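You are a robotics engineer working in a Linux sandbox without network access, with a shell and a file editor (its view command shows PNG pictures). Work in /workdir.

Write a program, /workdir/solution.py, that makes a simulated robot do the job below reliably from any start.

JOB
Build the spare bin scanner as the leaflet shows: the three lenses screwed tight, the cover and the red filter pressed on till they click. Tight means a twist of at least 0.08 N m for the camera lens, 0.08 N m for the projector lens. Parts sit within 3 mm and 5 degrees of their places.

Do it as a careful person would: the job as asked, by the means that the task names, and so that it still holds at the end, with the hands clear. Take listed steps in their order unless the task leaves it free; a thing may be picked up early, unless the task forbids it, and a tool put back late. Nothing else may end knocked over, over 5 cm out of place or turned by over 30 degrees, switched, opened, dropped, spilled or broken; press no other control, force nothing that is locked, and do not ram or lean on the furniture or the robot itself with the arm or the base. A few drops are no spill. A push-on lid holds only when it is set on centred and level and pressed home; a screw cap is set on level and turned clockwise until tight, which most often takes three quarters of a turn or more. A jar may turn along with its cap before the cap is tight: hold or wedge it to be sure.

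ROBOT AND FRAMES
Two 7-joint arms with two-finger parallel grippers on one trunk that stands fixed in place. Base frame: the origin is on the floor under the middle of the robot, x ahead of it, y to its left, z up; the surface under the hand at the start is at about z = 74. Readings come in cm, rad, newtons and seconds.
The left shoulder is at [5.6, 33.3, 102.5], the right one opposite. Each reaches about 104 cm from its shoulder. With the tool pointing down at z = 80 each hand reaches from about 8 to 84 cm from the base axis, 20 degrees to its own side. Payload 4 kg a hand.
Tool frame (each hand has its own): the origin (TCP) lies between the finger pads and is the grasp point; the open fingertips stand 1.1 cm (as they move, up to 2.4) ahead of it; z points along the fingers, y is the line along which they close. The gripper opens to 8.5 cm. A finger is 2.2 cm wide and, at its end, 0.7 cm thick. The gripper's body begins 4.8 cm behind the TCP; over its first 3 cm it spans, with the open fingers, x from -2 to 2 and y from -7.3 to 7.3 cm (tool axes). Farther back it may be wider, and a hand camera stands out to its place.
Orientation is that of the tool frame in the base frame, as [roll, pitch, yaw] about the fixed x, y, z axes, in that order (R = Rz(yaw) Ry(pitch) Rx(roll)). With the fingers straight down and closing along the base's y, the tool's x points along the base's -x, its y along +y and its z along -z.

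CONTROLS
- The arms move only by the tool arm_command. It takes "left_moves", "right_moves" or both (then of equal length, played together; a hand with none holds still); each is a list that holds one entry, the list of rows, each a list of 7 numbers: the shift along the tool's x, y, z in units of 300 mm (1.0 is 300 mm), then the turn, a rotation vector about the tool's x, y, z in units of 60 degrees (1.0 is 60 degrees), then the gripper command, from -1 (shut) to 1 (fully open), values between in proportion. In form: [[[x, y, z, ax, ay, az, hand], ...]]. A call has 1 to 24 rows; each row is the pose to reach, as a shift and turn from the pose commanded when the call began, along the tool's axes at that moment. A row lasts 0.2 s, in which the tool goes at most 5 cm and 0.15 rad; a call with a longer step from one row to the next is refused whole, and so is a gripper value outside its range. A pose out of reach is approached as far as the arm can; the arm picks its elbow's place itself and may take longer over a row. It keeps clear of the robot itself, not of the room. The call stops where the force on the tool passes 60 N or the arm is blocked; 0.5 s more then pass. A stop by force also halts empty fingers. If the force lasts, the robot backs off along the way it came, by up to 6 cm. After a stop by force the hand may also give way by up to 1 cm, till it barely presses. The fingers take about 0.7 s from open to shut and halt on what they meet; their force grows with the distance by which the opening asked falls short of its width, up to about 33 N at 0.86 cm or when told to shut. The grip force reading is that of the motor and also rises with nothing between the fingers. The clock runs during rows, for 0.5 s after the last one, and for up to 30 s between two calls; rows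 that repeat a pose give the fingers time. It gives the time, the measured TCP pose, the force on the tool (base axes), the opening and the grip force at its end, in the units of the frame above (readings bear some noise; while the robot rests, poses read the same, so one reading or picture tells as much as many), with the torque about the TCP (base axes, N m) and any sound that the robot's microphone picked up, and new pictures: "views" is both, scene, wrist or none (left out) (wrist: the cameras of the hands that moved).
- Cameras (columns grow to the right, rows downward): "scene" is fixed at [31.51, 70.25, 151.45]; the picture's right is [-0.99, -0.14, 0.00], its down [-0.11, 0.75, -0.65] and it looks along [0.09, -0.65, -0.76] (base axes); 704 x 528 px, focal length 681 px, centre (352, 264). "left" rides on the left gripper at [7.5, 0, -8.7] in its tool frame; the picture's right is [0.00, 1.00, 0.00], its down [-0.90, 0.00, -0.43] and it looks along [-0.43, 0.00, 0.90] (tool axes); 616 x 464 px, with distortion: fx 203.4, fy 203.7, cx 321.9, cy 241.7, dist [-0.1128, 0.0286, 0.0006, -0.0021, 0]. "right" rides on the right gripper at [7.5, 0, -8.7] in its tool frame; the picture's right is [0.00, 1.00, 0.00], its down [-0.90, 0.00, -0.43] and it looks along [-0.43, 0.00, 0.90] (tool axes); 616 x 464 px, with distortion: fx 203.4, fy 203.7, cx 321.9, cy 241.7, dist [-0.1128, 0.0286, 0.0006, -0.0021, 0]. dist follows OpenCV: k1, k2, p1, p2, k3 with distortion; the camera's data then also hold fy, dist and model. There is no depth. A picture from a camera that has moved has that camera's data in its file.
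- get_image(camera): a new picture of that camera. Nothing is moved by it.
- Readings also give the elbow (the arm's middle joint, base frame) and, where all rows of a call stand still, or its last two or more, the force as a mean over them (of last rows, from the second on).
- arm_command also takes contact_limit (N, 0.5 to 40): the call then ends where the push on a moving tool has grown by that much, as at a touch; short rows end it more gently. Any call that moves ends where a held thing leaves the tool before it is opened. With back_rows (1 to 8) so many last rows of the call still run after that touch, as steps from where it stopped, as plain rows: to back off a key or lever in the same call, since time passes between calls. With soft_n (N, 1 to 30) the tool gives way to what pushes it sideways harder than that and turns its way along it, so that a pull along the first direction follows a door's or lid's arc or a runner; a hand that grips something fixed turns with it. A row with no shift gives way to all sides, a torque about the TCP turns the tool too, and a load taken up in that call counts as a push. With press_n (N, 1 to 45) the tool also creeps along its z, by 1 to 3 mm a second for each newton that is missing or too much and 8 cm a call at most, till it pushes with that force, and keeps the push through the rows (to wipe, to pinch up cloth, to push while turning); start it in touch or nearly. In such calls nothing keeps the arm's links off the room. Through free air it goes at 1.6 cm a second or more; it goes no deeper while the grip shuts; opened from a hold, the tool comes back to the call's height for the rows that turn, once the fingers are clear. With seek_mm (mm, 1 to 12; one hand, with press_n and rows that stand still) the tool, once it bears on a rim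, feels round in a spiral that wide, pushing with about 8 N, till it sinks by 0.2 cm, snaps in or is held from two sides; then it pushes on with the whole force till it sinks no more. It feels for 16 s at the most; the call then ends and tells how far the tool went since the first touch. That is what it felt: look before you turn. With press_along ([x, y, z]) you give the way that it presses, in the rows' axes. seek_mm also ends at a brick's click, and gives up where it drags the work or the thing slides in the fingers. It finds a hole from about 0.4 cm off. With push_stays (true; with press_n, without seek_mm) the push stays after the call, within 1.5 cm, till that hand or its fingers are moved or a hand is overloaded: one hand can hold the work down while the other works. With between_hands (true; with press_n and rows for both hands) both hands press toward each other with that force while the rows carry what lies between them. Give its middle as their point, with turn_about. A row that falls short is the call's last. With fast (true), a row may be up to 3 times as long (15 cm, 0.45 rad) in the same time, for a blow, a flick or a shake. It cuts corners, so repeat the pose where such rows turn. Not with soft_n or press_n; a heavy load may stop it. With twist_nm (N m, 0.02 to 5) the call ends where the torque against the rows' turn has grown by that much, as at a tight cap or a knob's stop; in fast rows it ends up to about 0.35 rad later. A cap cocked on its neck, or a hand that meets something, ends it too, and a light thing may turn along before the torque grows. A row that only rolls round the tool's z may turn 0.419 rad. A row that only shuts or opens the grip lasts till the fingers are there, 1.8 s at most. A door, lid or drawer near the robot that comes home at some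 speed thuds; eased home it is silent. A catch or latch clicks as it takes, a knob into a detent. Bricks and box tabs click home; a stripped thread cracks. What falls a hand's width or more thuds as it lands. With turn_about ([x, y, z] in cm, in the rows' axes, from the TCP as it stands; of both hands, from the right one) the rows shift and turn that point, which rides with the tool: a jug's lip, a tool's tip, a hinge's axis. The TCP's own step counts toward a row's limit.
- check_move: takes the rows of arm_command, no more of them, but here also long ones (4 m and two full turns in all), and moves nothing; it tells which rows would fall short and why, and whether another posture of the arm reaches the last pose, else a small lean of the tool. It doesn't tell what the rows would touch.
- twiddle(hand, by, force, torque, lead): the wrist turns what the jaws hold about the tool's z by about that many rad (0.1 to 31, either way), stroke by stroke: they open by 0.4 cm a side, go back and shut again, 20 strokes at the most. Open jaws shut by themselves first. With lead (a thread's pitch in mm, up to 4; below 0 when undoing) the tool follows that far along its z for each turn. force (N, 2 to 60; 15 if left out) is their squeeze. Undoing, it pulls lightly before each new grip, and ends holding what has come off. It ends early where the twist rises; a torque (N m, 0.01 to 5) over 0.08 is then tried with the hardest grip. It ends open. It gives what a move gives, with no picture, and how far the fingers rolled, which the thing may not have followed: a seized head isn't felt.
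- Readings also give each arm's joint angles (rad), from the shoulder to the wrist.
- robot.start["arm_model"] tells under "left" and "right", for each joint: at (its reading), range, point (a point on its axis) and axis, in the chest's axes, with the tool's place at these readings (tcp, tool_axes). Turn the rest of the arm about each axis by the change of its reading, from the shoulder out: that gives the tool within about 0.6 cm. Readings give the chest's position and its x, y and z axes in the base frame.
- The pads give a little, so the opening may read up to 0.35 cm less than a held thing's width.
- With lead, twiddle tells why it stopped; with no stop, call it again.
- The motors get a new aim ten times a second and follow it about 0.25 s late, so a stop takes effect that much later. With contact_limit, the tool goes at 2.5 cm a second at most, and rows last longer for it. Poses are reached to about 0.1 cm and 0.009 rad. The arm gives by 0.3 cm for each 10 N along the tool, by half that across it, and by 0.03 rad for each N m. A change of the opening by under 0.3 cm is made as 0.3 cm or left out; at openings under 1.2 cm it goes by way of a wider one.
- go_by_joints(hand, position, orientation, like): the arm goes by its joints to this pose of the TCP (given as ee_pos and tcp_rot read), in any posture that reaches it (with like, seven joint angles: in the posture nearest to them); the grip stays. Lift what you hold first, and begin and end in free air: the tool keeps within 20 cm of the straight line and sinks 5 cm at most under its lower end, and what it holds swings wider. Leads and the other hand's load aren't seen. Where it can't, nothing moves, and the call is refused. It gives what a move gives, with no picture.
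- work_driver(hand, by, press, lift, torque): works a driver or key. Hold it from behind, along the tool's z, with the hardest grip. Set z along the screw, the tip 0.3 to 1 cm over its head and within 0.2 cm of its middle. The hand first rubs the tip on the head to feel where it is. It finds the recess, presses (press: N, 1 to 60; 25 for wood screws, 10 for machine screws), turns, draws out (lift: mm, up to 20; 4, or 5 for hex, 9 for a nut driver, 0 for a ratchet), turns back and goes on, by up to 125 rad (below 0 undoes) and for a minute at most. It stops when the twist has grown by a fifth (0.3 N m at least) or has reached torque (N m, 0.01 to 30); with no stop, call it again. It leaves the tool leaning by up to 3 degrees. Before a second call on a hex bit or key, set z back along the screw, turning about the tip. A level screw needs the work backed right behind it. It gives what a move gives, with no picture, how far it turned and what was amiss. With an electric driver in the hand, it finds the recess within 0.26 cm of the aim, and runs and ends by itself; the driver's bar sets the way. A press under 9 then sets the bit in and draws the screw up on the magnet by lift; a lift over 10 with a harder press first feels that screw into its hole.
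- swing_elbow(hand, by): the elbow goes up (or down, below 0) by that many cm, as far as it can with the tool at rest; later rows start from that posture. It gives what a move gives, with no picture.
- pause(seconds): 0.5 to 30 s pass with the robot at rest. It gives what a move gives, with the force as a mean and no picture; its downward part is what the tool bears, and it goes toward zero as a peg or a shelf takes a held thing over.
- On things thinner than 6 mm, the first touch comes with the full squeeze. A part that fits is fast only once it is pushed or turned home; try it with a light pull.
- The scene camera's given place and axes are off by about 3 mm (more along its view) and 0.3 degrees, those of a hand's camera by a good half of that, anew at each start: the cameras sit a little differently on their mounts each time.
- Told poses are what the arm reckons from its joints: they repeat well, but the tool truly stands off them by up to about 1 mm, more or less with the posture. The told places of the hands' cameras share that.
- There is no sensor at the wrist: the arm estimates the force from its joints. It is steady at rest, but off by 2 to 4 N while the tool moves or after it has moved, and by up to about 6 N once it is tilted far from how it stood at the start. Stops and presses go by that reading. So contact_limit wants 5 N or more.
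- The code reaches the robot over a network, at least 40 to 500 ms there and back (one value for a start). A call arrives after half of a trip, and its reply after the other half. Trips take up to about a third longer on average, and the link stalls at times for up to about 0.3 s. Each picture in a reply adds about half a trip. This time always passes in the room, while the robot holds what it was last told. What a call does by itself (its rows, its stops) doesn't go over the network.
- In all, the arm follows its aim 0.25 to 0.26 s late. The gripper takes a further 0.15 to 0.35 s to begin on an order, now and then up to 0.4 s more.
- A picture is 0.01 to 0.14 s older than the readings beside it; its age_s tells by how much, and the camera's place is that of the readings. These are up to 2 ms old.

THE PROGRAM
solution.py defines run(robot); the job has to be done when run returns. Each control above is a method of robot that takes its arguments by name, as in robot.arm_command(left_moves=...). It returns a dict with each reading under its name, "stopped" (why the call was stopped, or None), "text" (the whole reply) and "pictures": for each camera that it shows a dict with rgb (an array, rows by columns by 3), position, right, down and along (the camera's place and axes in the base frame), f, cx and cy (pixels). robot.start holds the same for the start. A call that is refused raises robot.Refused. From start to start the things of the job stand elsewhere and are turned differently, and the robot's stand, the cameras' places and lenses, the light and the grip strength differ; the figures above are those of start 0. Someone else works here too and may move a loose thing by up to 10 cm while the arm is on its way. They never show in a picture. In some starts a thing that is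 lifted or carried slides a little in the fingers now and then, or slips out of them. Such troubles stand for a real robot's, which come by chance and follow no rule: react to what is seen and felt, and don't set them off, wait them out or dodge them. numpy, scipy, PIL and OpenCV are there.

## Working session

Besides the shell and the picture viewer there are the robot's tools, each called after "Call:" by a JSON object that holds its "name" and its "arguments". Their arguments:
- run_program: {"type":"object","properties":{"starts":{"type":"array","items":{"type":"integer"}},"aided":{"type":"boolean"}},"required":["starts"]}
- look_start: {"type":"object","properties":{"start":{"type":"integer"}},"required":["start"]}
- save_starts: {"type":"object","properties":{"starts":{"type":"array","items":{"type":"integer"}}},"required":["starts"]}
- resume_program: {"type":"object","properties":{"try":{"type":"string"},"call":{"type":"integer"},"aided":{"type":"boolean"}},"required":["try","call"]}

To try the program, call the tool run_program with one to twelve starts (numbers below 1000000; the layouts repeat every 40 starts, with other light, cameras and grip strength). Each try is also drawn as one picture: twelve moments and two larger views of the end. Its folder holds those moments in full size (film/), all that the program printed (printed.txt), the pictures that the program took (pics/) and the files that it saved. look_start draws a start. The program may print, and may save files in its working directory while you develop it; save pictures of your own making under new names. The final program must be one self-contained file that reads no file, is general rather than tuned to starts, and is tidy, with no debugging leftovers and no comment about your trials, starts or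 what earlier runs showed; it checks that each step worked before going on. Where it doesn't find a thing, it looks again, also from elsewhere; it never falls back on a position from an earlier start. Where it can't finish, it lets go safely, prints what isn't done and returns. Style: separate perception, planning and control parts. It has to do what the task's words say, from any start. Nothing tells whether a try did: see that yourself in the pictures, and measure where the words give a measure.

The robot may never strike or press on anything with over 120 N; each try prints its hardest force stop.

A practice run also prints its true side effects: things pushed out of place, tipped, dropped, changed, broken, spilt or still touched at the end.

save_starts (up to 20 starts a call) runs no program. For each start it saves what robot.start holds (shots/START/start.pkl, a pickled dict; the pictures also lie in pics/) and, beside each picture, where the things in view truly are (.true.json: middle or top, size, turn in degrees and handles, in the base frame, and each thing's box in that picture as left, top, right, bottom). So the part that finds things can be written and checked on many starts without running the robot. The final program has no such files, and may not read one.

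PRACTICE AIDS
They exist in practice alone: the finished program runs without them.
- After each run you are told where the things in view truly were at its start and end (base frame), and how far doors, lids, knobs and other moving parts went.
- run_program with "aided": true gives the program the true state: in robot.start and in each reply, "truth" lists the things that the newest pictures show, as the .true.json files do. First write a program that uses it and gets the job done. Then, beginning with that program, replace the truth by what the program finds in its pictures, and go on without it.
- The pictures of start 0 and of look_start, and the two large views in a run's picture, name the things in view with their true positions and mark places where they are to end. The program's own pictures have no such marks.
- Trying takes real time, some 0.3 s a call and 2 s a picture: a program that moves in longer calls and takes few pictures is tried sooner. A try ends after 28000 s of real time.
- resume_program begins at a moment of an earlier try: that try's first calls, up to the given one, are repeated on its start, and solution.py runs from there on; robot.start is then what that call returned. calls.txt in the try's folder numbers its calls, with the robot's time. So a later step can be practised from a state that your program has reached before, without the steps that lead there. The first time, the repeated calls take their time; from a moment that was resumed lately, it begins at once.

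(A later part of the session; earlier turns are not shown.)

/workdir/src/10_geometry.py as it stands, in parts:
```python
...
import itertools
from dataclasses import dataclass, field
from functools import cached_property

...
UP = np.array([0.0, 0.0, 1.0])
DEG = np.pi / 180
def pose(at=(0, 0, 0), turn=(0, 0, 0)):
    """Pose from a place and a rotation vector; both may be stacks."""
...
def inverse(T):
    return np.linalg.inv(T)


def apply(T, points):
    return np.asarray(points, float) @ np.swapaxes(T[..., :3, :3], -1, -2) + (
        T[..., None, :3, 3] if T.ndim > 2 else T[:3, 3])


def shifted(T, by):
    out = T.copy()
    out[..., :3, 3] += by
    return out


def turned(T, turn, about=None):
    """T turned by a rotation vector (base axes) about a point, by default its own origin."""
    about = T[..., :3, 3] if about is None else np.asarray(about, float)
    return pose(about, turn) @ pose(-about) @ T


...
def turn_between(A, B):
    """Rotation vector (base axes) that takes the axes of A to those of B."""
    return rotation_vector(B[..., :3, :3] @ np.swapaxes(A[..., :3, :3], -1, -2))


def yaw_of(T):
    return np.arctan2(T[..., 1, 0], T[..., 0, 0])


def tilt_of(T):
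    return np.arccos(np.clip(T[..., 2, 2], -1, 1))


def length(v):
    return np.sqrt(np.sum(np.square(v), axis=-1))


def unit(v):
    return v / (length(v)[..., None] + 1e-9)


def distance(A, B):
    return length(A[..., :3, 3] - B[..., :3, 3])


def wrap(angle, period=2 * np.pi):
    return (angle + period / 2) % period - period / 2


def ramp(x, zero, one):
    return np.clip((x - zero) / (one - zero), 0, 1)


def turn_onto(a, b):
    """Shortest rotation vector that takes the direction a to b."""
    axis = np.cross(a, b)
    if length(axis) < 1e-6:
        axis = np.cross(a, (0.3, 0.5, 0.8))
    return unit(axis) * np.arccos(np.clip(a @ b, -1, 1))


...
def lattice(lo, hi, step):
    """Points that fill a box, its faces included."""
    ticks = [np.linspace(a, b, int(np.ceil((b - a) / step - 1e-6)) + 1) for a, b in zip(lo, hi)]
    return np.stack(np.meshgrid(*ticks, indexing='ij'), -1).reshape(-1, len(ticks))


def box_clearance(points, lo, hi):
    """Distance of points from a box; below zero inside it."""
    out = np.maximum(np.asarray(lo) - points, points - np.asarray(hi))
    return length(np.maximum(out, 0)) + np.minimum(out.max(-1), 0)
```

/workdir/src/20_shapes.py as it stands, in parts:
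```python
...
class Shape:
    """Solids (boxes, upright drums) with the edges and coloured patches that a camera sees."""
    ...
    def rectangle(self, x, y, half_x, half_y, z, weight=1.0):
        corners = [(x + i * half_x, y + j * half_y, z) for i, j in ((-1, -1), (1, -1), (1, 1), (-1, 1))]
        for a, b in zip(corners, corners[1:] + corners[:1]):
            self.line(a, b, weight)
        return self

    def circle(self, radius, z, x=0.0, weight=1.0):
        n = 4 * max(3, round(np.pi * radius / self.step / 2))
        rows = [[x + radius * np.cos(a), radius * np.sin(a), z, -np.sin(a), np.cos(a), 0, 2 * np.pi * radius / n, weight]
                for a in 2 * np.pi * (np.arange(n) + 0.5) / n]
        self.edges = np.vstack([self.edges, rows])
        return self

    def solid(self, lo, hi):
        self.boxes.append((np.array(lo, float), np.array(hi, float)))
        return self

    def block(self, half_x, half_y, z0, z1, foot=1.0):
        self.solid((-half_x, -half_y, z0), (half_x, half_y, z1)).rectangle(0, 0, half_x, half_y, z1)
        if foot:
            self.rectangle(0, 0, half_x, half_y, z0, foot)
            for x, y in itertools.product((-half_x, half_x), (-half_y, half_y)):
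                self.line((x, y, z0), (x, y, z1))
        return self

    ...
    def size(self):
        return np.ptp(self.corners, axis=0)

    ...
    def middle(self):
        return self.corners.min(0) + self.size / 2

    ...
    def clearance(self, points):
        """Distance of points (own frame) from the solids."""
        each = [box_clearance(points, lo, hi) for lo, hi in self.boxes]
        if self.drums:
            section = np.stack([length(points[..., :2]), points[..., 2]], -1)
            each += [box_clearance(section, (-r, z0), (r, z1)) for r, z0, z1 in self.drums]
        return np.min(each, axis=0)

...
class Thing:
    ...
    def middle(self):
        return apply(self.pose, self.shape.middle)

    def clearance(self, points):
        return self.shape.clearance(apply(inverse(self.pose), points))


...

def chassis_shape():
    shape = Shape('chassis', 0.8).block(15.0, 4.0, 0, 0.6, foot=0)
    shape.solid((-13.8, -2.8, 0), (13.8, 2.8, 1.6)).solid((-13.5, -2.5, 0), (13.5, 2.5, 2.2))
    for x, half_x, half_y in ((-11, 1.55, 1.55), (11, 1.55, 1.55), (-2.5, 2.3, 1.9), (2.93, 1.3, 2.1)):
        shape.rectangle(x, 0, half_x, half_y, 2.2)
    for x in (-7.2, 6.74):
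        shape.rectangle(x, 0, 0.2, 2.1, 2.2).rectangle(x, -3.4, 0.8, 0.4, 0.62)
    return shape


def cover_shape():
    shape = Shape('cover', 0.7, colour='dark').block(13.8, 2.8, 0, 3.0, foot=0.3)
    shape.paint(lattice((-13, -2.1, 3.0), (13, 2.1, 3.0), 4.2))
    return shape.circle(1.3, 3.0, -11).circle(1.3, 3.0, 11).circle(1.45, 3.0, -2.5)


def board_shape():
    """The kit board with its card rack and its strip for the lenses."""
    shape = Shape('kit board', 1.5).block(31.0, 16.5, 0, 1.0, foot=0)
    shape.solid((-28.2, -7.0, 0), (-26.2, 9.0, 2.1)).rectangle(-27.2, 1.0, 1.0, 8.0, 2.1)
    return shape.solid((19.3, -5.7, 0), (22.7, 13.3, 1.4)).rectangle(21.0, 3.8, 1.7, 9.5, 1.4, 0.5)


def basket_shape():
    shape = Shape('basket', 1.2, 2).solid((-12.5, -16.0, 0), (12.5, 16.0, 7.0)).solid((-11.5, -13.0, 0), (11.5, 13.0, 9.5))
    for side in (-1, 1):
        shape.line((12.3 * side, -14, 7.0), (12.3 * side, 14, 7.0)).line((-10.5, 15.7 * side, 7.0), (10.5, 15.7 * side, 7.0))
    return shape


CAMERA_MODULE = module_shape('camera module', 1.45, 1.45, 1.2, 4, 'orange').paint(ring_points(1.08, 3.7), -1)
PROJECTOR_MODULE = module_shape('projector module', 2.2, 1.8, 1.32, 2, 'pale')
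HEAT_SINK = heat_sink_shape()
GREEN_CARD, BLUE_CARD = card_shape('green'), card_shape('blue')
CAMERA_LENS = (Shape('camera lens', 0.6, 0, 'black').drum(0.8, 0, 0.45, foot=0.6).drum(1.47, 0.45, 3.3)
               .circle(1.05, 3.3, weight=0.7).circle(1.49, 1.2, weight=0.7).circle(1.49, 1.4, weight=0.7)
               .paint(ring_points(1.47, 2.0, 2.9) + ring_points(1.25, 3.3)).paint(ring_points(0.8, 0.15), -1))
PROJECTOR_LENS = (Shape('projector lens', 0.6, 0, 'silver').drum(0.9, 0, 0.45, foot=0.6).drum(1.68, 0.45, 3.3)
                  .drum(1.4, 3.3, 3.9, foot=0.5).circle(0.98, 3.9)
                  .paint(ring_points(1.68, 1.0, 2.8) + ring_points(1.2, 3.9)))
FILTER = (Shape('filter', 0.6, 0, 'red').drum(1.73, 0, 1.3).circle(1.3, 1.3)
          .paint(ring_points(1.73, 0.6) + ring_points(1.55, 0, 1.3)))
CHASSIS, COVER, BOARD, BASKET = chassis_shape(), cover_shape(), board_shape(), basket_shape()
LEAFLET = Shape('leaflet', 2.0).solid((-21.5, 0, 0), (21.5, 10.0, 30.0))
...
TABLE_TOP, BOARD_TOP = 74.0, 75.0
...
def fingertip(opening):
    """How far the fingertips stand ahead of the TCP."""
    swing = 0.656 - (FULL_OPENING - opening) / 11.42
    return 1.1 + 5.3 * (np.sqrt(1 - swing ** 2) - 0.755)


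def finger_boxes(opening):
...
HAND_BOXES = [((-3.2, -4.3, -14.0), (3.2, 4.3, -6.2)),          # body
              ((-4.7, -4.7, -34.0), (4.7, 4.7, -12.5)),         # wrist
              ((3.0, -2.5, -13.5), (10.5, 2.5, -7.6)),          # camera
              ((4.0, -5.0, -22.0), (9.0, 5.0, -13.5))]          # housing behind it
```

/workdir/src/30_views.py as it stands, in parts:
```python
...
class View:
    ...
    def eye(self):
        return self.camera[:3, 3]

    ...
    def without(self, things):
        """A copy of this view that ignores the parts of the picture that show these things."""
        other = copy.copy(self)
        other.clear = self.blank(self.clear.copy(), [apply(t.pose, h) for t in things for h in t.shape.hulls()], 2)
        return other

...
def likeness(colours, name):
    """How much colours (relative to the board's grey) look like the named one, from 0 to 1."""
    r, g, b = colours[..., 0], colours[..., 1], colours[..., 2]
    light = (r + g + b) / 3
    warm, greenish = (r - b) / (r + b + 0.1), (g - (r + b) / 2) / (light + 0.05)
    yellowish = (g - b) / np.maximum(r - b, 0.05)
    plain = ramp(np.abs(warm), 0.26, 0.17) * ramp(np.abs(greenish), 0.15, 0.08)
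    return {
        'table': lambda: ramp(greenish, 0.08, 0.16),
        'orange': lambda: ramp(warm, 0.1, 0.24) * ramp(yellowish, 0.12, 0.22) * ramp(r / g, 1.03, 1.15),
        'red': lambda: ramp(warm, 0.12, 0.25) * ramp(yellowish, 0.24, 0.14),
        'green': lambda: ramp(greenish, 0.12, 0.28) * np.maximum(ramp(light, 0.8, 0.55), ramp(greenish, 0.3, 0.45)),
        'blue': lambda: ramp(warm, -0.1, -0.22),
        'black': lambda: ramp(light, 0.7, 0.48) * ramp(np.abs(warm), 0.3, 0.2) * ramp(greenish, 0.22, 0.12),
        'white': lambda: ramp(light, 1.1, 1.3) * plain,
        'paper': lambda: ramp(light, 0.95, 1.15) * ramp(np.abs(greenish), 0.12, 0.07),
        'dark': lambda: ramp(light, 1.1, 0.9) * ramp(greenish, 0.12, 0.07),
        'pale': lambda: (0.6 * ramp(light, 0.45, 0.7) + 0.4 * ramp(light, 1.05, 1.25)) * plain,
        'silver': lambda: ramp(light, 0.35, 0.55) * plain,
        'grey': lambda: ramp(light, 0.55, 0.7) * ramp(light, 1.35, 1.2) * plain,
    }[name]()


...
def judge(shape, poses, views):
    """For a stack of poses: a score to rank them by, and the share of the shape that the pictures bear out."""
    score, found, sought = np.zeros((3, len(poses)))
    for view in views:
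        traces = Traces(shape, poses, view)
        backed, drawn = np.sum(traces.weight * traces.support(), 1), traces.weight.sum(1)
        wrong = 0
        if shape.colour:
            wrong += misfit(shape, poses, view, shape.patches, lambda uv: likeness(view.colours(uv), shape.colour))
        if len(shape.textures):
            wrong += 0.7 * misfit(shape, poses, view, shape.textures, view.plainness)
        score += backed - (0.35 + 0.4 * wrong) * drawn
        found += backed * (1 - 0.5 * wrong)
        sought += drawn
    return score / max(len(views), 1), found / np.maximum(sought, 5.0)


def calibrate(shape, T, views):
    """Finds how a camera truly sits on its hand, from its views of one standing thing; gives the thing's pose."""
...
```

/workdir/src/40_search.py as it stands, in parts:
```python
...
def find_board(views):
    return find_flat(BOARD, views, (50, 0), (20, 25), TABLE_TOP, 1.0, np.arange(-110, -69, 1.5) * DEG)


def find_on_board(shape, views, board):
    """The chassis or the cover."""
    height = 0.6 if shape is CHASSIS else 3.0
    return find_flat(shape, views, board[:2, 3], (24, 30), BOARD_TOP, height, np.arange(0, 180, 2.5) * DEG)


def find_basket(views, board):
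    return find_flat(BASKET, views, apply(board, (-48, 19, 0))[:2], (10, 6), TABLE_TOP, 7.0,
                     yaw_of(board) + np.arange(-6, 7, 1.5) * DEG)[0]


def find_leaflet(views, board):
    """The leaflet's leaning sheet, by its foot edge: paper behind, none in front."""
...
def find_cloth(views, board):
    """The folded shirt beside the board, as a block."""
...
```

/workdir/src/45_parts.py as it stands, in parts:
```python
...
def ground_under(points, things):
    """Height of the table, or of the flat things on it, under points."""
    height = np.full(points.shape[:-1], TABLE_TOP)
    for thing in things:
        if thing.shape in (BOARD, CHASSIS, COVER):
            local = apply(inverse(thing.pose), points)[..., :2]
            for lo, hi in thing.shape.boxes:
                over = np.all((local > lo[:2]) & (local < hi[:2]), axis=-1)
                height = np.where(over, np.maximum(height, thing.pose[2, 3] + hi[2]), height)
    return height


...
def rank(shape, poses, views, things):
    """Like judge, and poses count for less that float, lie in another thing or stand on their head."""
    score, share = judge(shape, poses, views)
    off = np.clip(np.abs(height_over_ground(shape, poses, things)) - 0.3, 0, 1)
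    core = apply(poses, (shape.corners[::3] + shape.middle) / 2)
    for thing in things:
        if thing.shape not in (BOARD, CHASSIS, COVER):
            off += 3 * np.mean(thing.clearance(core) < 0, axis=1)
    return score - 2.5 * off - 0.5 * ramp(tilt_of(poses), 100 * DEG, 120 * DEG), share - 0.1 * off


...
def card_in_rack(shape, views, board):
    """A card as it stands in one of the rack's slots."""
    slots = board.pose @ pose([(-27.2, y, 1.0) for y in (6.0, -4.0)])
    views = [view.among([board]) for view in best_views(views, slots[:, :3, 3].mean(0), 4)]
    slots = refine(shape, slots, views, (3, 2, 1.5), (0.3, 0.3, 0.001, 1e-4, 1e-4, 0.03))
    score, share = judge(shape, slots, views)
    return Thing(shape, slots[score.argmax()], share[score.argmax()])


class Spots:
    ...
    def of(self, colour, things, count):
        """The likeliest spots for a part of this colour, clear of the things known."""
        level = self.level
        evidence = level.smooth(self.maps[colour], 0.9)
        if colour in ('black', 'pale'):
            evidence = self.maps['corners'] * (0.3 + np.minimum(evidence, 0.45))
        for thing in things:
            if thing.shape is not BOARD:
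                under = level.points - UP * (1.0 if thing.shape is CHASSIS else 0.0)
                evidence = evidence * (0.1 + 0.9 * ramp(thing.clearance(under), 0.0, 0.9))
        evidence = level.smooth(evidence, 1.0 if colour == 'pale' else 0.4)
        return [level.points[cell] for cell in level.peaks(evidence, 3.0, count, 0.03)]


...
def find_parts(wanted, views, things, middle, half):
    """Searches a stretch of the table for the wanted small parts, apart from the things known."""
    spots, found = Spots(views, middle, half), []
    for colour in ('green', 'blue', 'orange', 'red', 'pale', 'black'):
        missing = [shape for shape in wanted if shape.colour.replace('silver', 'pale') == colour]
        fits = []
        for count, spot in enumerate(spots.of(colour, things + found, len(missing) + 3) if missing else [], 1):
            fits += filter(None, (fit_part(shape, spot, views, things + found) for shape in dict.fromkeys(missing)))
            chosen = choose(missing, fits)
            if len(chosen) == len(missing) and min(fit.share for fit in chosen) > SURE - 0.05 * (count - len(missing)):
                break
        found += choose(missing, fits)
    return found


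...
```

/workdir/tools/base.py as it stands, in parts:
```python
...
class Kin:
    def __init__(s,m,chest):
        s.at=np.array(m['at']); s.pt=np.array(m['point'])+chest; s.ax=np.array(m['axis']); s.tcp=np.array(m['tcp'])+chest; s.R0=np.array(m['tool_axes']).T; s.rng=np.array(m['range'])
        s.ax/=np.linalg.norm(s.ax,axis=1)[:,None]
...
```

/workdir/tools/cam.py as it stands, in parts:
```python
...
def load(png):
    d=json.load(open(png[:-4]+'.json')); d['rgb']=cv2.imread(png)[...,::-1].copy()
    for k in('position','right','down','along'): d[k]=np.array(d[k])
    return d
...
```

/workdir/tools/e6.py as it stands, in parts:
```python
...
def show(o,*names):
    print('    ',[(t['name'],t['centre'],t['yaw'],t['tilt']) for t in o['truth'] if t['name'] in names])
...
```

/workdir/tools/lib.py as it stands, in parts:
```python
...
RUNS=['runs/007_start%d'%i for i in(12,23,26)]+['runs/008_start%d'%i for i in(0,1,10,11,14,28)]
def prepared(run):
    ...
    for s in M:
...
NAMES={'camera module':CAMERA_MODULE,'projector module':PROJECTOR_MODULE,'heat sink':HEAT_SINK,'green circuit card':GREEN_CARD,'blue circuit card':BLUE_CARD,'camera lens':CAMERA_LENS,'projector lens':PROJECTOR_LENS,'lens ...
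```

```bash
cd /workdir
python3 - <<'E'
s=open('src/45_parts.py').read()
s=s.replace("('green', 'blue', 'orange', 'red', 'pale', 'black'):\n        missing","('green', 'blue', 'orange', 'red', 'black', 'pale'):\n        missing")
s=s.replace("""    score, share = judge(shape, poses, views)
    off = np.clip""","""    score, share, sought = judge(shape, poses, views)
    share = share * np.minimum(sought / (0.28 * shape.edges[:, 6] @ shape.edges[:, 7]), 1)
    off = np.clip""")
s=s.replace("    score, share = judge(shape, slots, views)","    score, share, _ = judge(shape, slots, views)")
open('src/45_parts.py','w').write(s)
s=open('src/40_search.py').read()
s=s.replace("    score, share = judge(shape, poses, views)","    score, share, _ = judge(shape, poses, views)")
open('src/40_search.py','w').write(s)
s=open('src/30_views.py').read()
s=s.replace('''"""For a stack of poses: a score to rank them by, and the share of the shape that the pictures bear out."""''','''"""For a stack of poses: a score to rank them by, the share of the shape that the pictures bear out,
    and the length of edge that a picture should show."""''')
s=s.replace("return score / max(len(views), 1), found / np.maximum(sought, 5.0)","return score / len(views), found / np.maximum(sought, 5.0), sought / len(views)")
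s=s.replace("'silver': lambda: ramp(light, 0.35, 0.55) * plain,","'silver': lambda: ramp(light, 0.45, 0.8) * plain,")
s=s.replace("""        'grey': lambda: ramp(light, 0.55, 0.7) * ramp(light, 1.35, 1.2) * plain,
""","").replace("""        'table': lambda: ramp(greenish, 0.08, 0.16),
""","").replace("""        'white': lambda: ramp(light, 1.1, 1.3) * plain,
""","")
open('src/30_views.py','w').write(s)
s=open('src/10_geometry.py').read()
s=s.replace("from functools import cached_property","from functools import cached_property, lru_cache")
open('src/10_geometry.py','w').write(s)
s=open('src/20_shapes.py').read()
s=s.replace('''def board_shape():''','''def scanner_shape():
    """The chassis with its cover on."""
    shape = Shape('scanner', 0.7).block(15.0, 4.0, 0, 0.6, foot=0).solid((-13.8, -2.8, 0), (13.8, 2.8, 4.6))
    for x in SLOTS:
        shape.rectangle(x, -3.4, 0.8, 0.4, 0.62)
    return shape.rectangle(0, 0, 13.8, 2.8, 4.6).circle(1.3, 4.6, -11).circle(1.3, 4.6, 11).circle(1.45, 4.6, -2.5)


def board_shape():''',1)
s=s.replace("for x in (-7.2, 6.74):","for x in SLOTS:").replace("def chassis_shape():","SLOTS = (-7.2, 6.74)                            # the cards' slots along the chassis\n\n\ndef chassis_shape():")
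s=s.replace("CHASSIS, COVER, BOARD, BASKET = chassis_shape(), cover_shape(), board_shape(), basket_shape()","CHASSIS, COVER, SCANNER = chassis_shape(), cover_shape(), scanner_shape()\nBOARD, BASKET = board_shape(), basket_shape()")
open('src/20_shapes.py','w').write(s)
s=open('src/45_parts.py').read()
s=s.replace("(BOARD, CHASSIS, COVER)","FLAT").replace("thing.shape is CHASSIS else","thing.shape in (CHASSIS, SCANNER) else")
s="FLAT = (BOARD, CHASSIS, COVER, SCANNER)         # things that a part may lie on\n\n\n"+s
open('src/45_parts.py','w').write(s)
E
cat > src/50_reach.py <<'E'
# ======================================================================
# Planning: where a hand can go
# ======================================================================

DOWN = pose(turn=(0, np.pi, 0))                 # fingers down, camera toward the robot
ROBOT_FRONT = 14.0                              # the hands keep ahead of this x


def tool_down(at, roll, lean=(0, 0, 0)):
    return pose(at, lean) @ pose(turn=np.multiply.outer(roll, UP)) @ DOWN


def lean_of(tools):
    return np.arccos(np.clip(-tools[..., 2, 2], -1, 1))


def backed(tools, by):
    return tools @ pose((0, 0, -by))


class Kinematics:
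    """An arm with its elbow up."""

    EASY = np.array([(-2.4, 2.4), (-0.3, 1.9), (-1, 1), (0.45, 2.42), (-1.6, 1.6), (0.2, 1.9), (-2.55, 2.55)])

    def __init__(self, model, chest):
        self.at, self.points = np.array(model['at']), apply(chest, model['point'])
        self.axes = unit(np.array(model['axis']) @ chest[:3, :3].T)
        tool = pose(model['tcp'])
        tool[:3, :3] = np.transpose(model['tool_axes'])
        self.tool, self.shoulder = chest @ tool, self.points[0]

    def bearing(self, points):
        away = np.asarray(points) - self.shoulder
        return np.arctan2(away[..., 1], away[..., 0])

    def forward(self, joints):
        T, points, axes = np.tile(np.eye(4), (len(joints), 1, 1)), [], []
        for point, axis, turn in zip(self.points, self.axes, (joints - self.at).T):
            points.append(T[:, :3, :3] @ point + T[:, :3, 3])
            axes.append(T[:, :3, :3] @ axis)
            T = T @ pose(point, np.outer(turn, axis)) @ pose(-point)
        return T @ self.tool, np.stack(points, 1), np.stack(axes, 1)

    def solve(self, tools):
        """Joint angles for a stack of tool poses, and how far (rad) they stay inside their easy ranges."""
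        joints, free = np.tile([0, 0.5, 0, 1.6, 0, 1.05, 0.0], (len(tools), 1)), [0, 1, 3, 4, 5]
        joints[:, 0] = self.axes[0, 2] * self.bearing(backed(tools, 31)[:, :3, 3])
        for _ in range(12):
            T, points, axes = self.forward(joints)
            miss = np.c_[tools[:, :3, 3] - T[:, :3, 3], 30 * (tools[:, :3, 2] - T[:, :3, 2])]
            rates = np.concatenate([np.cross(axes, T[:, None, :3, 3] - points), 30 * np.cross(axes, T[:, None, :3, 2])], -1)
            rates = rates[:, free]
            step = np.linalg.solve(rates @ np.swapaxes(rates, 1, 2) + 2 * np.eye(5), rates @ miss[..., None])[..., 0]
            joints[:, free] += step / np.maximum(np.abs(step).max(1, keepdims=True) / 0.4, 1)
        joints[:, 6] = yaw_of(inverse(T) @ tools) * np.sign(np.sum(axes[:, 6] * T[:, :3, 2], 1))
        ease = np.minimum(joints - self.EASY[:, 0], self.EASY[:, 1] - joints).min(1)
        return joints, np.where(length(miss) < 0.2, ease, -1.0)

    def ease(self, tools):
        return self.solve(tools)[1]


@lru_cache(maxsize=None)
def hand_points(opening):
    """Points on the hand's surface, and the margin that each wants."""
    boxes = finger_boxes(opening) + HAND_BOXES
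    grades = [(0.55, 0.1), (0.9, 0.15), (1.3, 0.3), (1.3, 0.3), (2.0, 0.4)] * 2 + [(2.5, 0.7), (5.0, 1.5), (2.0, 0.7), (4.0, 1.2)]
    points, margins = [], []
    for (lo, hi), (step, margin) in zip(boxes, grades):
        filled = lattice(lo, hi, step)
        points.append(filled[box_clearance(filled, lo, hi) > -0.01])
        margins += [margin] * len(points[-1])
    return np.vstack(points), np.array(margins)


def room(tools, opening, things, load=None):
    """The spare room (cm, 3 at most) round a hand and its load at a stack of poses."""
    points, margins = hand_points(round(float(opening), 1))
    if load is not None:
        skin = load.shape.skin[::1 + len(load.shape.skin) // 250]
        points, margins = np.vstack([points, apply(load.pose, skin)]), np.r_[margins, np.zeros(len(skin))]
    cloud = apply(tools, points).astype(np.float32)
    least = np.minimum(cloud[..., 2] - TABLE_TOP, cloud[..., 0] - ROBOT_FRONT)
    for thing in things:
        corners = apply(thing.pose, thing.shape.corners)
        lo, hi = corners.min(0) - 3.5, corners.max(0) + 3.5
        near = (cloud[..., 2] < hi[2]) & (cloud[..., 0] > lo[0]) & (cloud[..., 0] < hi[0])
        near &= (cloud[..., 1] > lo[1]) & (cloud[..., 1] < hi[1])
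        least[near] = np.minimum(least[near], thing.clearance(cloud[near]))
    return np.minimum((least - margins).min(-1), 3.0)


def straight(start, goal, pace):
    """Poses along the straight way to a goal, one for each row of a command."""
    turn = turn_between(start, goal)
    count = int(max(distance(start, goal) / pace, length(turn) / 0.13)) + 1
    share = np.arange(1, count + 1)[:, None] / count
    return shifted(turned(np.tile(start, (count, 1, 1)), share * turn), share * (goal - start)[:3, 3])


def swing(arm, start, goal, pace):
    """Poses from start to goal that pass round the shoulder and roll the way that the wrist allows."""
    leans = [turn_onto(-UP, T[:3, 2]) if lean_of(T) > 1e-4 else np.zeros(3) for T in (start, goal)]
    rolls = [yaw_of(pose(turn=-lean) @ T @ DOWN) for lean, T in zip(leans, (start, goal))]
    ends = np.array([start[:3, 3], goal[:3, 3]])
    nearest = min(length((ends - arm.shoulder)[:, :2]).min(), 33.0)
    short, ways = wrap(rolls[1] - rolls[0]), []
    for roll in (short, short - np.copysign(2 * np.pi, short)):
        count = int(max(1.1 * distance(start, goal) / pace, (abs(roll) + length(leans[1] - leans[0])) / 0.14)) + 1
        share = np.arange(1, count + 1)[:, None] / count
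        at = ends[0] + share * (ends[1] - ends[0])
        away = (at - arm.shoulder) * (1, 1, 0)
        at += unit(away) * np.maximum(nearest - length(away), 0)[:, None]
        poses = tool_down(at, rolls[0] + share[:, 0] * roll, leans[0] + share * (leans[1] - leans[0]))
        if np.abs(np.diff(arm.solve(np.concatenate([start[None], poses]))[0][:, 6])).max() < np.pi:
            return poses
        ways.append(poses)
    return ways[0]


def route(arm, start, goal, opening, things, load=None, pace=4.4):
    """A way up, across and down that is as low as it can be while clear of all things."""
    best, best_room = None, -np.inf
    lowest = min(start[2, 3], goal[2, 3])
    for height in lowest + np.array([0, 2, 4, 6, 9, 13, 18]):
        top, over = (shifted(T, UP * max(height - T[2, 3], 0)) for T in (start, goal))
        across = swing(arm, top, over, pace)
        spare = room(swing(arm, top, over, 1.5) if len(across) < 8 else across, opening, things, load).min()
        if spare > best_room + 0.2:
            rise = [straight(start, top, pace), top[None]] if distance(start, top) > 0.1 else []
            fall = [over[None], straight(over, goal, 2.5)] if distance(over, goal) > 0.1 else []
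            best, best_room = np.concatenate(rise + [across] + fall), spare
        if spare > 1.8:
            break
    return best


def viewpoints(arm, point, opening, things, load=None, height=12.0):
    """Tool poses from which the camera sees a point well, each from another side, the easiest first."""
    rolls = np.arange(12) * np.pi / 6
    for lift in (0, 4, 9):
        tools = tool_down(np.asarray(point) + UP * (height + lift), rolls) @ pose((-1.5, 0, 0))
        away = (tools[:, :3, 3] - arm.shoulder) * (1, 1, 0)
        tools = shifted(tools, unit(away) * (np.clip(length(away), 27, 68) - length(away))[:, None])
        value = np.minimum(arm.ease(tools), room(tools, opening, things, load) - 1.0)
        if np.sum(value > 0) >= 5:
            break
    return tools[[i for i in np.argsort(-value) if value[i] > 0]]


E
cat > src/55_grasps.py <<'E'
# ======================================================================
# Planning: grasps and moves
# ======================================================================

# Widths along the part's x and y (None: not gripped that way), height of the grip's middle,
# and how far the fingertips may reach past it; the first reach is the one for fitting the part.
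GRIPS = {
    CAMERA_MODULE: ((2.9, 2.9), 1.5, (0.0, 0.6)),
    PROJECTOR_MODULE: ((4.4, 3.6), 1.5, (0.0, 0.6)),
    HEAT_SINK: ((2.4, 4.0), 1.4, (-0.1, 0.5)),
    GREEN_CARD: ((0.4, None), 1.5, (0.0, -0.4)),
    BLUE_CARD: ((0.4, None), 1.5, (0.0, -0.4)),
    CAMERA_LENS: ((3.0, 3.0), 1.85, (0.5, 0.0)),
    PROJECTOR_LENS: ((3.4, 3.4), 1.9, (0.5, 0.0)),
    FILTER: ((3.5, 3.5), 0.65, (0.35, 0.1)),
    COVER: ((None, 5.6), 1.5, (0.2,)),
}
HOVER = 5.5                                     # the hand stops this far from a grasp to look
SLACK = 0.9                                     # the fingers open this much wider than a part to leave it


@dataclass
class Grasp:
    """A way to hold a part, and (once tried out at a place) with which hand and how well."""
    hold: np.ndarray                            # the part's pose in the tool frame
    width: float
    fitting: bool                               # along the part's axis, as fitting it needs
    merit: float = 0.0
    side: str = None
    opening: float = 0.0


@dataclass
class Move:
    part: Thing
    grasp: Grasp
    target: np.ndarray                          # the part's pose at the end
    final: bool                                 # to its seat, not to a stop on the way


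@lru_cache(maxsize=None)
def grasps_of(shape):
    widths, height, reaches = GRIPS[shape]
    steps, out = np.arange(-12, 12) * 15 * DEG, []
    spins = steps[::6] if shape.symmetry else steps
    offsets = (0, -2.5, 2.5) if shape is COVER else (0, -0.6, 0.6) if shape.symmetry else (0,)
    for spin, pitch, reach, offset in itertools.product(spins, [0] if shape is COVER else steps, reaches, offsets):
        width = widths[int(abs(np.cos(spin)) > 0.5)]
        if width and not (offset and pitch):
            tool = pose(UP * height, UP * spin) @ pose(turn=(0, pitch, 0)) @ DOWN @ pose((offset, 0, reach - fingertip(width)))
            fitting = pitch == 0 and reach <= reaches[0]
            merit = 0.3 * reach - 0.3 * (offset != 0) - (0.2 if shape is HEAT_SINK and width < 3 else 0)
            out.append(Grasp(inverse(tool), width, fitting, merit))
    if shape is not COVER and widths[0] > 1:    # by its two ends
        for spin, flip, reach in itertools.product(steps, (1, -1), (0.0, 0.6)):
            tool = pose(shape.middle, UP * spin) @ pose(turn=(flip * np.pi / 2, 0, 0))
            tool = tool @ pose((0, 0, reach - fingertip(shape.size[2])))
            out.append(Grasp(inverse(tool), shape.size[2], False, 0.3 * reach - 0.5))
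    return out


def standing_on(shape, turns, spots):
    """Poses with these turns whose middles are over the spots and whose lowest points are on them."""
    corners = apply(turns, shape.corners)
    foot = np.c_[apply(turns, [shape.middle])[:, 0, :2], corners[..., 2].min(1)]
    return shifted(turns, spots - foot)


class Planner:
    """Chooses how to get a part to its seat: straight there, or by way of standing it up somewhere."""

    def __init__(self, arms, busy):
        self.arms, self.busy = arms, busy       # kinematics by side; the side that is at work

    def plan(self, part, seats, things):
        """The next move for a part; seats are the poses that it may end in, the better ones first."""
        return self.direct(part, seats, things) or self.stand_up(part, seats, things) or self.lay_out(part, things)

    def picks(self, part, things, wanted):
        """Those of the wanted grasps with which a hand can take a part where it is, the best first."""
        grasps = list(filter(wanted, grasps_of(part.shape)))
        tools = part.pose @ inverse(np.array([grasp.hold for grasp in grasps]))
        keep = lean_of(tools) < 62 * DEG
        grasps, tools, out = list(itertools.compress(grasps, keep)), tools[keep], []
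        if not grasps:
            return out
        ease = {side: np.minimum(arm.ease(tools), arm.ease(backed(tools, HOVER))) for side, arm in self.arms.items()}
        widths = np.array([grasp.width for grasp in grasps])
        for width in np.unique(widths):
            rows = np.flatnonzero((widths == width) & (np.max(list(ease.values()), axis=0) > 0))
            shut = np.minimum(room(tools[rows], width, things), room(shifted(tools[rows], 3 * UP), width, things))
            rows, shut = rows[shut > 0], shut[shut > 0]
            for slack in (2.0, 1.3, 0.8):
                opening = max(width + slack, 1.3)
                spare = np.min([room(backed(tools[rows], by), opening, things) for by in (0, 2, HOVER)] + [shut], axis=0)
                done = spare > (0 if slack < 1 else np.minimum(0.25, shut - 0.01))
                for i, free in zip(rows[done], spare[done]):
                    merit = grasps[i].merit + 1.5 * min(free, 0.6) + 0.3 * slack - 0.4 * lean_of(tools[i])
                    out += [replace(grasps[i], side=side, opening=opening,
                                    merit=merit + 2 * min(ease[side][i], 0.3) + 0.2 * (side == self.busy))
                            for side in ease if ease[side][i] > 0]
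                rows, shut = rows[~done], shut[~done]
        return sorted(out, key=lambda grasp: -grasp.merit)

    def drops(self, grasp, targets, things):
        """How well a hand with this grasp can leave its part at each of a stack of poses; not at all below zero."""
        arm, tools = self.arms[grasp.side], targets @ inverse(grasp.hold)
        ease = np.minimum(arm.ease(tools), arm.ease(shifted(tools, HOVER * UP)))
        merit, tools = np.full(len(tools), -1.0), tools[ease > 0]
        opening = max(grasp.width + SLACK, 1.3)
        spare = np.min([room(tools, grasp.width, things)] + [room(backed(tools, by), opening, things) for by in (0, 2.5)], 0)
        merit[ease > 0] = np.where(spare > 0, 2 * np.minimum(ease[ease > 0], 0.4) + np.minimum(spare, 0.6), -1)
        return merit

    def roll_needed(self, part, grasp, targets):
        tools = np.concatenate([part.pose[None], targets]) @ inverse(grasp.hold)
        wrist = self.arms[grasp.side].solve(tools)[0][:, 6]
        return np.abs(wrist[1:] - wrist[0])

    def direct(self, part, seats, things, tries=12):
        best, best_merit = None, -np.inf
        picks = self.picks(part, things, lambda grasp: grasp.fitting)
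        for side in self.arms:
            for grasp in [grasp for grasp in picks if grasp.side == side][:tries]:
                merit = self.drops(grasp, seats, things)
                total = grasp.merit + merit - 0.08 * self.roll_needed(part, grasp, seats)
                if part.shape in (GREEN_CARD, BLUE_CARD):
                    total[1:] -= 3                  # a card keeps its face toward the same end
                total[merit < 0] = -np.inf
                if total.max() > best_merit:
                    best, best_merit = Move(part, grasp, seats[total.argmax()], True), total.max()
        return best

    def stand_up(self, part, seats, things):
        """A move that leaves the part upright on a free spot from which it can go to its seat."""
        if part.shape in (GREEN_CARD, BLUE_CARD):
            return None
        picks = self.picks(part, things, lambda grasp: lean_of(inverse(grasp.hold)) < 47 * DEG)
        return self.stop_over(part, picks, things, lambda turns: turns[:, 2, 2] > 0.999,
                              lambda there: self.direct(there, seats, things, tries=2))

    def lay_out(self, part, things):
        """A move that leaves the part on its side on a free spot where it can be stood up."""
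        def stable(turns):
            return (np.abs(turns[:, 2, 2]) < 0.01) & ((np.abs(turns[:, 2, :2]).max(1) > 0.999) | (not part.shape.symmetry))

        def open_to_stand_up(there):
            return self.picks(facing_its_lean(there), things, lambda grasp: lean_of(inverse(grasp.hold)) < 47 * DEG
                              and abs((there.pose @ inverse(grasp.hold))[2, 1]) < 0.3)

        if part.shape in (GREEN_CARD, BLUE_CARD, COVER):
            return None
        return self.stop_over(part, self.picks(part, things, lambda grasp: True), things, stable, open_to_stand_up)

    def stop_over(self, part, picks, things, rests, leads_on):
        spots = free_spots(things, part.middle)
        tools = np.array([tool_down((0, 0, 0), roll) @ pose(turn=(0, lean, 0))
                          for roll in np.arange(12) * np.pi / 6 for lean in np.arange(-3, 4) * 15 * DEG])
        options = []
        for grasp in varied(picks, 8):
            turns = tools @ grasp.hold
            turns = turns[rests(turns)]
            turns = turns[np.argsort(lean_of(turns @ inverse(grasp.hold)), kind='stable')[:12]]
            if not len(turns) or not len(spots):
                continue
            targets = standing_on(part.shape, np.tile(turns, (len(spots), 1, 1)), np.repeat(spots[:, :3], len(turns), 0))
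            merit = self.drops(grasp, targets, things)
            total = grasp.merit + merit + np.repeat(spots[:, 3], len(turns)) - 0.08 * self.roll_needed(part, grasp, targets)
            total -= 0.5 * lean_of(targets @ inverse(grasp.hold))
            options += [(total[i], grasp, targets[i]) for i in np.flatnonzero(merit >= 0)]
        tried = []
        for _, grasp, target in sorted(options, key=lambda option: -option[0]):
            there = Thing(part.shape, target)
            if len(tried) < 24 and not any(alike(there, other) for other in tried):
                tried.append(there)
                if leads_on(there):
                    return Move(part, grasp, target, False)
        return None

    def clear_way(self, part, seats, things, movable):
        """A move that takes away a loose neighbour which keeps the hands from a part."""
        for other in sorted(movable, key=lambda other: length(other.middle - part.middle))[:3]:
            rest = [thing for thing in things if thing is not other]
            if length(other.middle - part.middle) < 12 and self.plan(part, seats, rest):
                around = rest + [part]
                picks = self.picks(other, around, lambda grasp: lean_of(inverse(grasp.hold)) < 47 * DEG)
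                move = self.stop_over(other, picks, around, lambda turns: turns[:, 2, 2] > 0.999, lambda there: True)
                move = move or self.lay_out(other, around)
                if move:
                    return move
        return None


def alike(one, other):
    return length(one.middle - other.middle) < 1 and one.pose[:3, 2] @ other.pose[:3, 2] > 0.95


def varied(picks, count):
    """The best grasps, with no two from the same hand and direction."""
    chosen = []
    for grasp in picks:
        if not any(other.side == grasp.side and length(turn_between(other.hold, grasp.hold)) < 0.2 for other in chosen):
            chosen.append(grasp)
        if len(chosen) == count:
            break
    return chosen


def facing_its_lean(part):
    """A round part, spun about its axis so that its y is level."""
    if part.shape.symmetry or tilt_of(part.pose) < DEG:
        return part
    return replace(part, pose=part.pose @ pose(turn=UP * np.arctan2(part.pose[2, 1], part.pose[2, 0])))


def free_spots(things, near, count=6):
    """Level places with room round them: rows of x, y, z and merit."""
    board = next(thing for thing in things if thing.shape is BOARD)
    points = apply(board.pose, lattice((-46, -12, 0), (46, 14, 0), 2.0))
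    heights = ground_under(points[:, None] + lattice((-3, -3, 0), (3, 3, 0), 1.5), things)
    points[:, 2] = heights[:, 0]
    points = points[(np.ptp(heights, axis=1) < 0.01) & (points[:, 2] < BOARD_TOP + 0.01)]
    spare = np.min([thing.clearance(points + UP * 0.5) for thing in things if thing is not board], axis=0)
    merit = np.where(spare > 3.5, 0.2 * np.minimum(spare, 7.5) - 0.01 * length(points - near), -np.inf)
    merit -= 0.04 * np.maximum(38 - points[:, 0], 0) + 0.02 * np.maximum(np.abs(points[:, 1]) - 18, 0)
    chosen = []
    while len(chosen) < count and merit.max() > -np.inf:
        chosen.append(np.r_[points[merit.argmax()], merit.max()])
        merit[length(points - chosen[-1][:3]) < 9] = -np.inf
    return np.reshape(chosen, (-1, 4))


E
sed -i 's/from dataclasses import dataclass, field/from dataclasses import dataclass, field, replace/' src/10_geometry.py
cat > tmp/t14.py <<'E'
exec(open('tools/lib.py').read())
W=[CAMERA_MODULE]*2+[HEAT_SINK,FILTER,PROJECTOR_MODULE,PROJECTOR_LENS]+[CAMERA_LENS]*2
for run in [RUNS[int(a)] for a in sys.argv[1:]]:
    V,T,S=prepared(run); B=find_board(S)[0]
    C=Thing(CHASSIS,find_on_board(CHASSIS,S,B)[0])
    things=[Thing(BOARD,B),C,Thing(COVER,find_on_board(COVER,[v.without([C]) for v in S],B)[0]),Thing(BASKET,find_basket(S,B)),Thing(LEAFLET,find_leaflet(S,B)),Thing(find_cloth(S,B),pose())]
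    things+=[card_in_rack(c,S,things[0]) for c in(GREEN_CARD,BLUE_CARD)]
    F=find_parts(W,S,things,B[:2,3],(25,42)); out=[]
    for f in F:
        tt=min([x for l in T.values() for x in l],key=lambda x:length(f.middle[:2]-x['centre'][:2]))
        if NAMES.get(tt['name']) is not f.shape or abs(tilt_of(f.pose)/DEG-tt['tilt'])>8: print(run,f.shape.name,'WRONG',tt['name'],f.share,tilt_of(f.pose)/DEG,tt['tilt'])
    pickle.dump([(t.shape.name,t.pose,t.shape.boxes) for t in things+F],open('tmp/scene_%s.pkl'%run.split('start')[1],'wb')); print(run,len(F),min(f.share for f in F))
E
python3 tmp/t14.py 0 1 2 3 4 > tmp/o1 & python3 tmp/t14.py 5 6 7 8 > tmp/o2; wait; cat tmp/o1 tmp/o2
```

```text
runs/007_start12 8 0.5730023584767154
runs/007_start23 8 0.5611730076427154
runs/007_start26 8 0.596088810740922
runs/008_start0 8 0.535429467481986
runs/008_start1 8 0.46569804091798317
runs/008_start10 8 0.5400845420600469
runs/008_start11 8 0.5020552482566639
runs/008_start14 8 0.4755819253778555
runs/008_start28 8 0.5049132534608266
```

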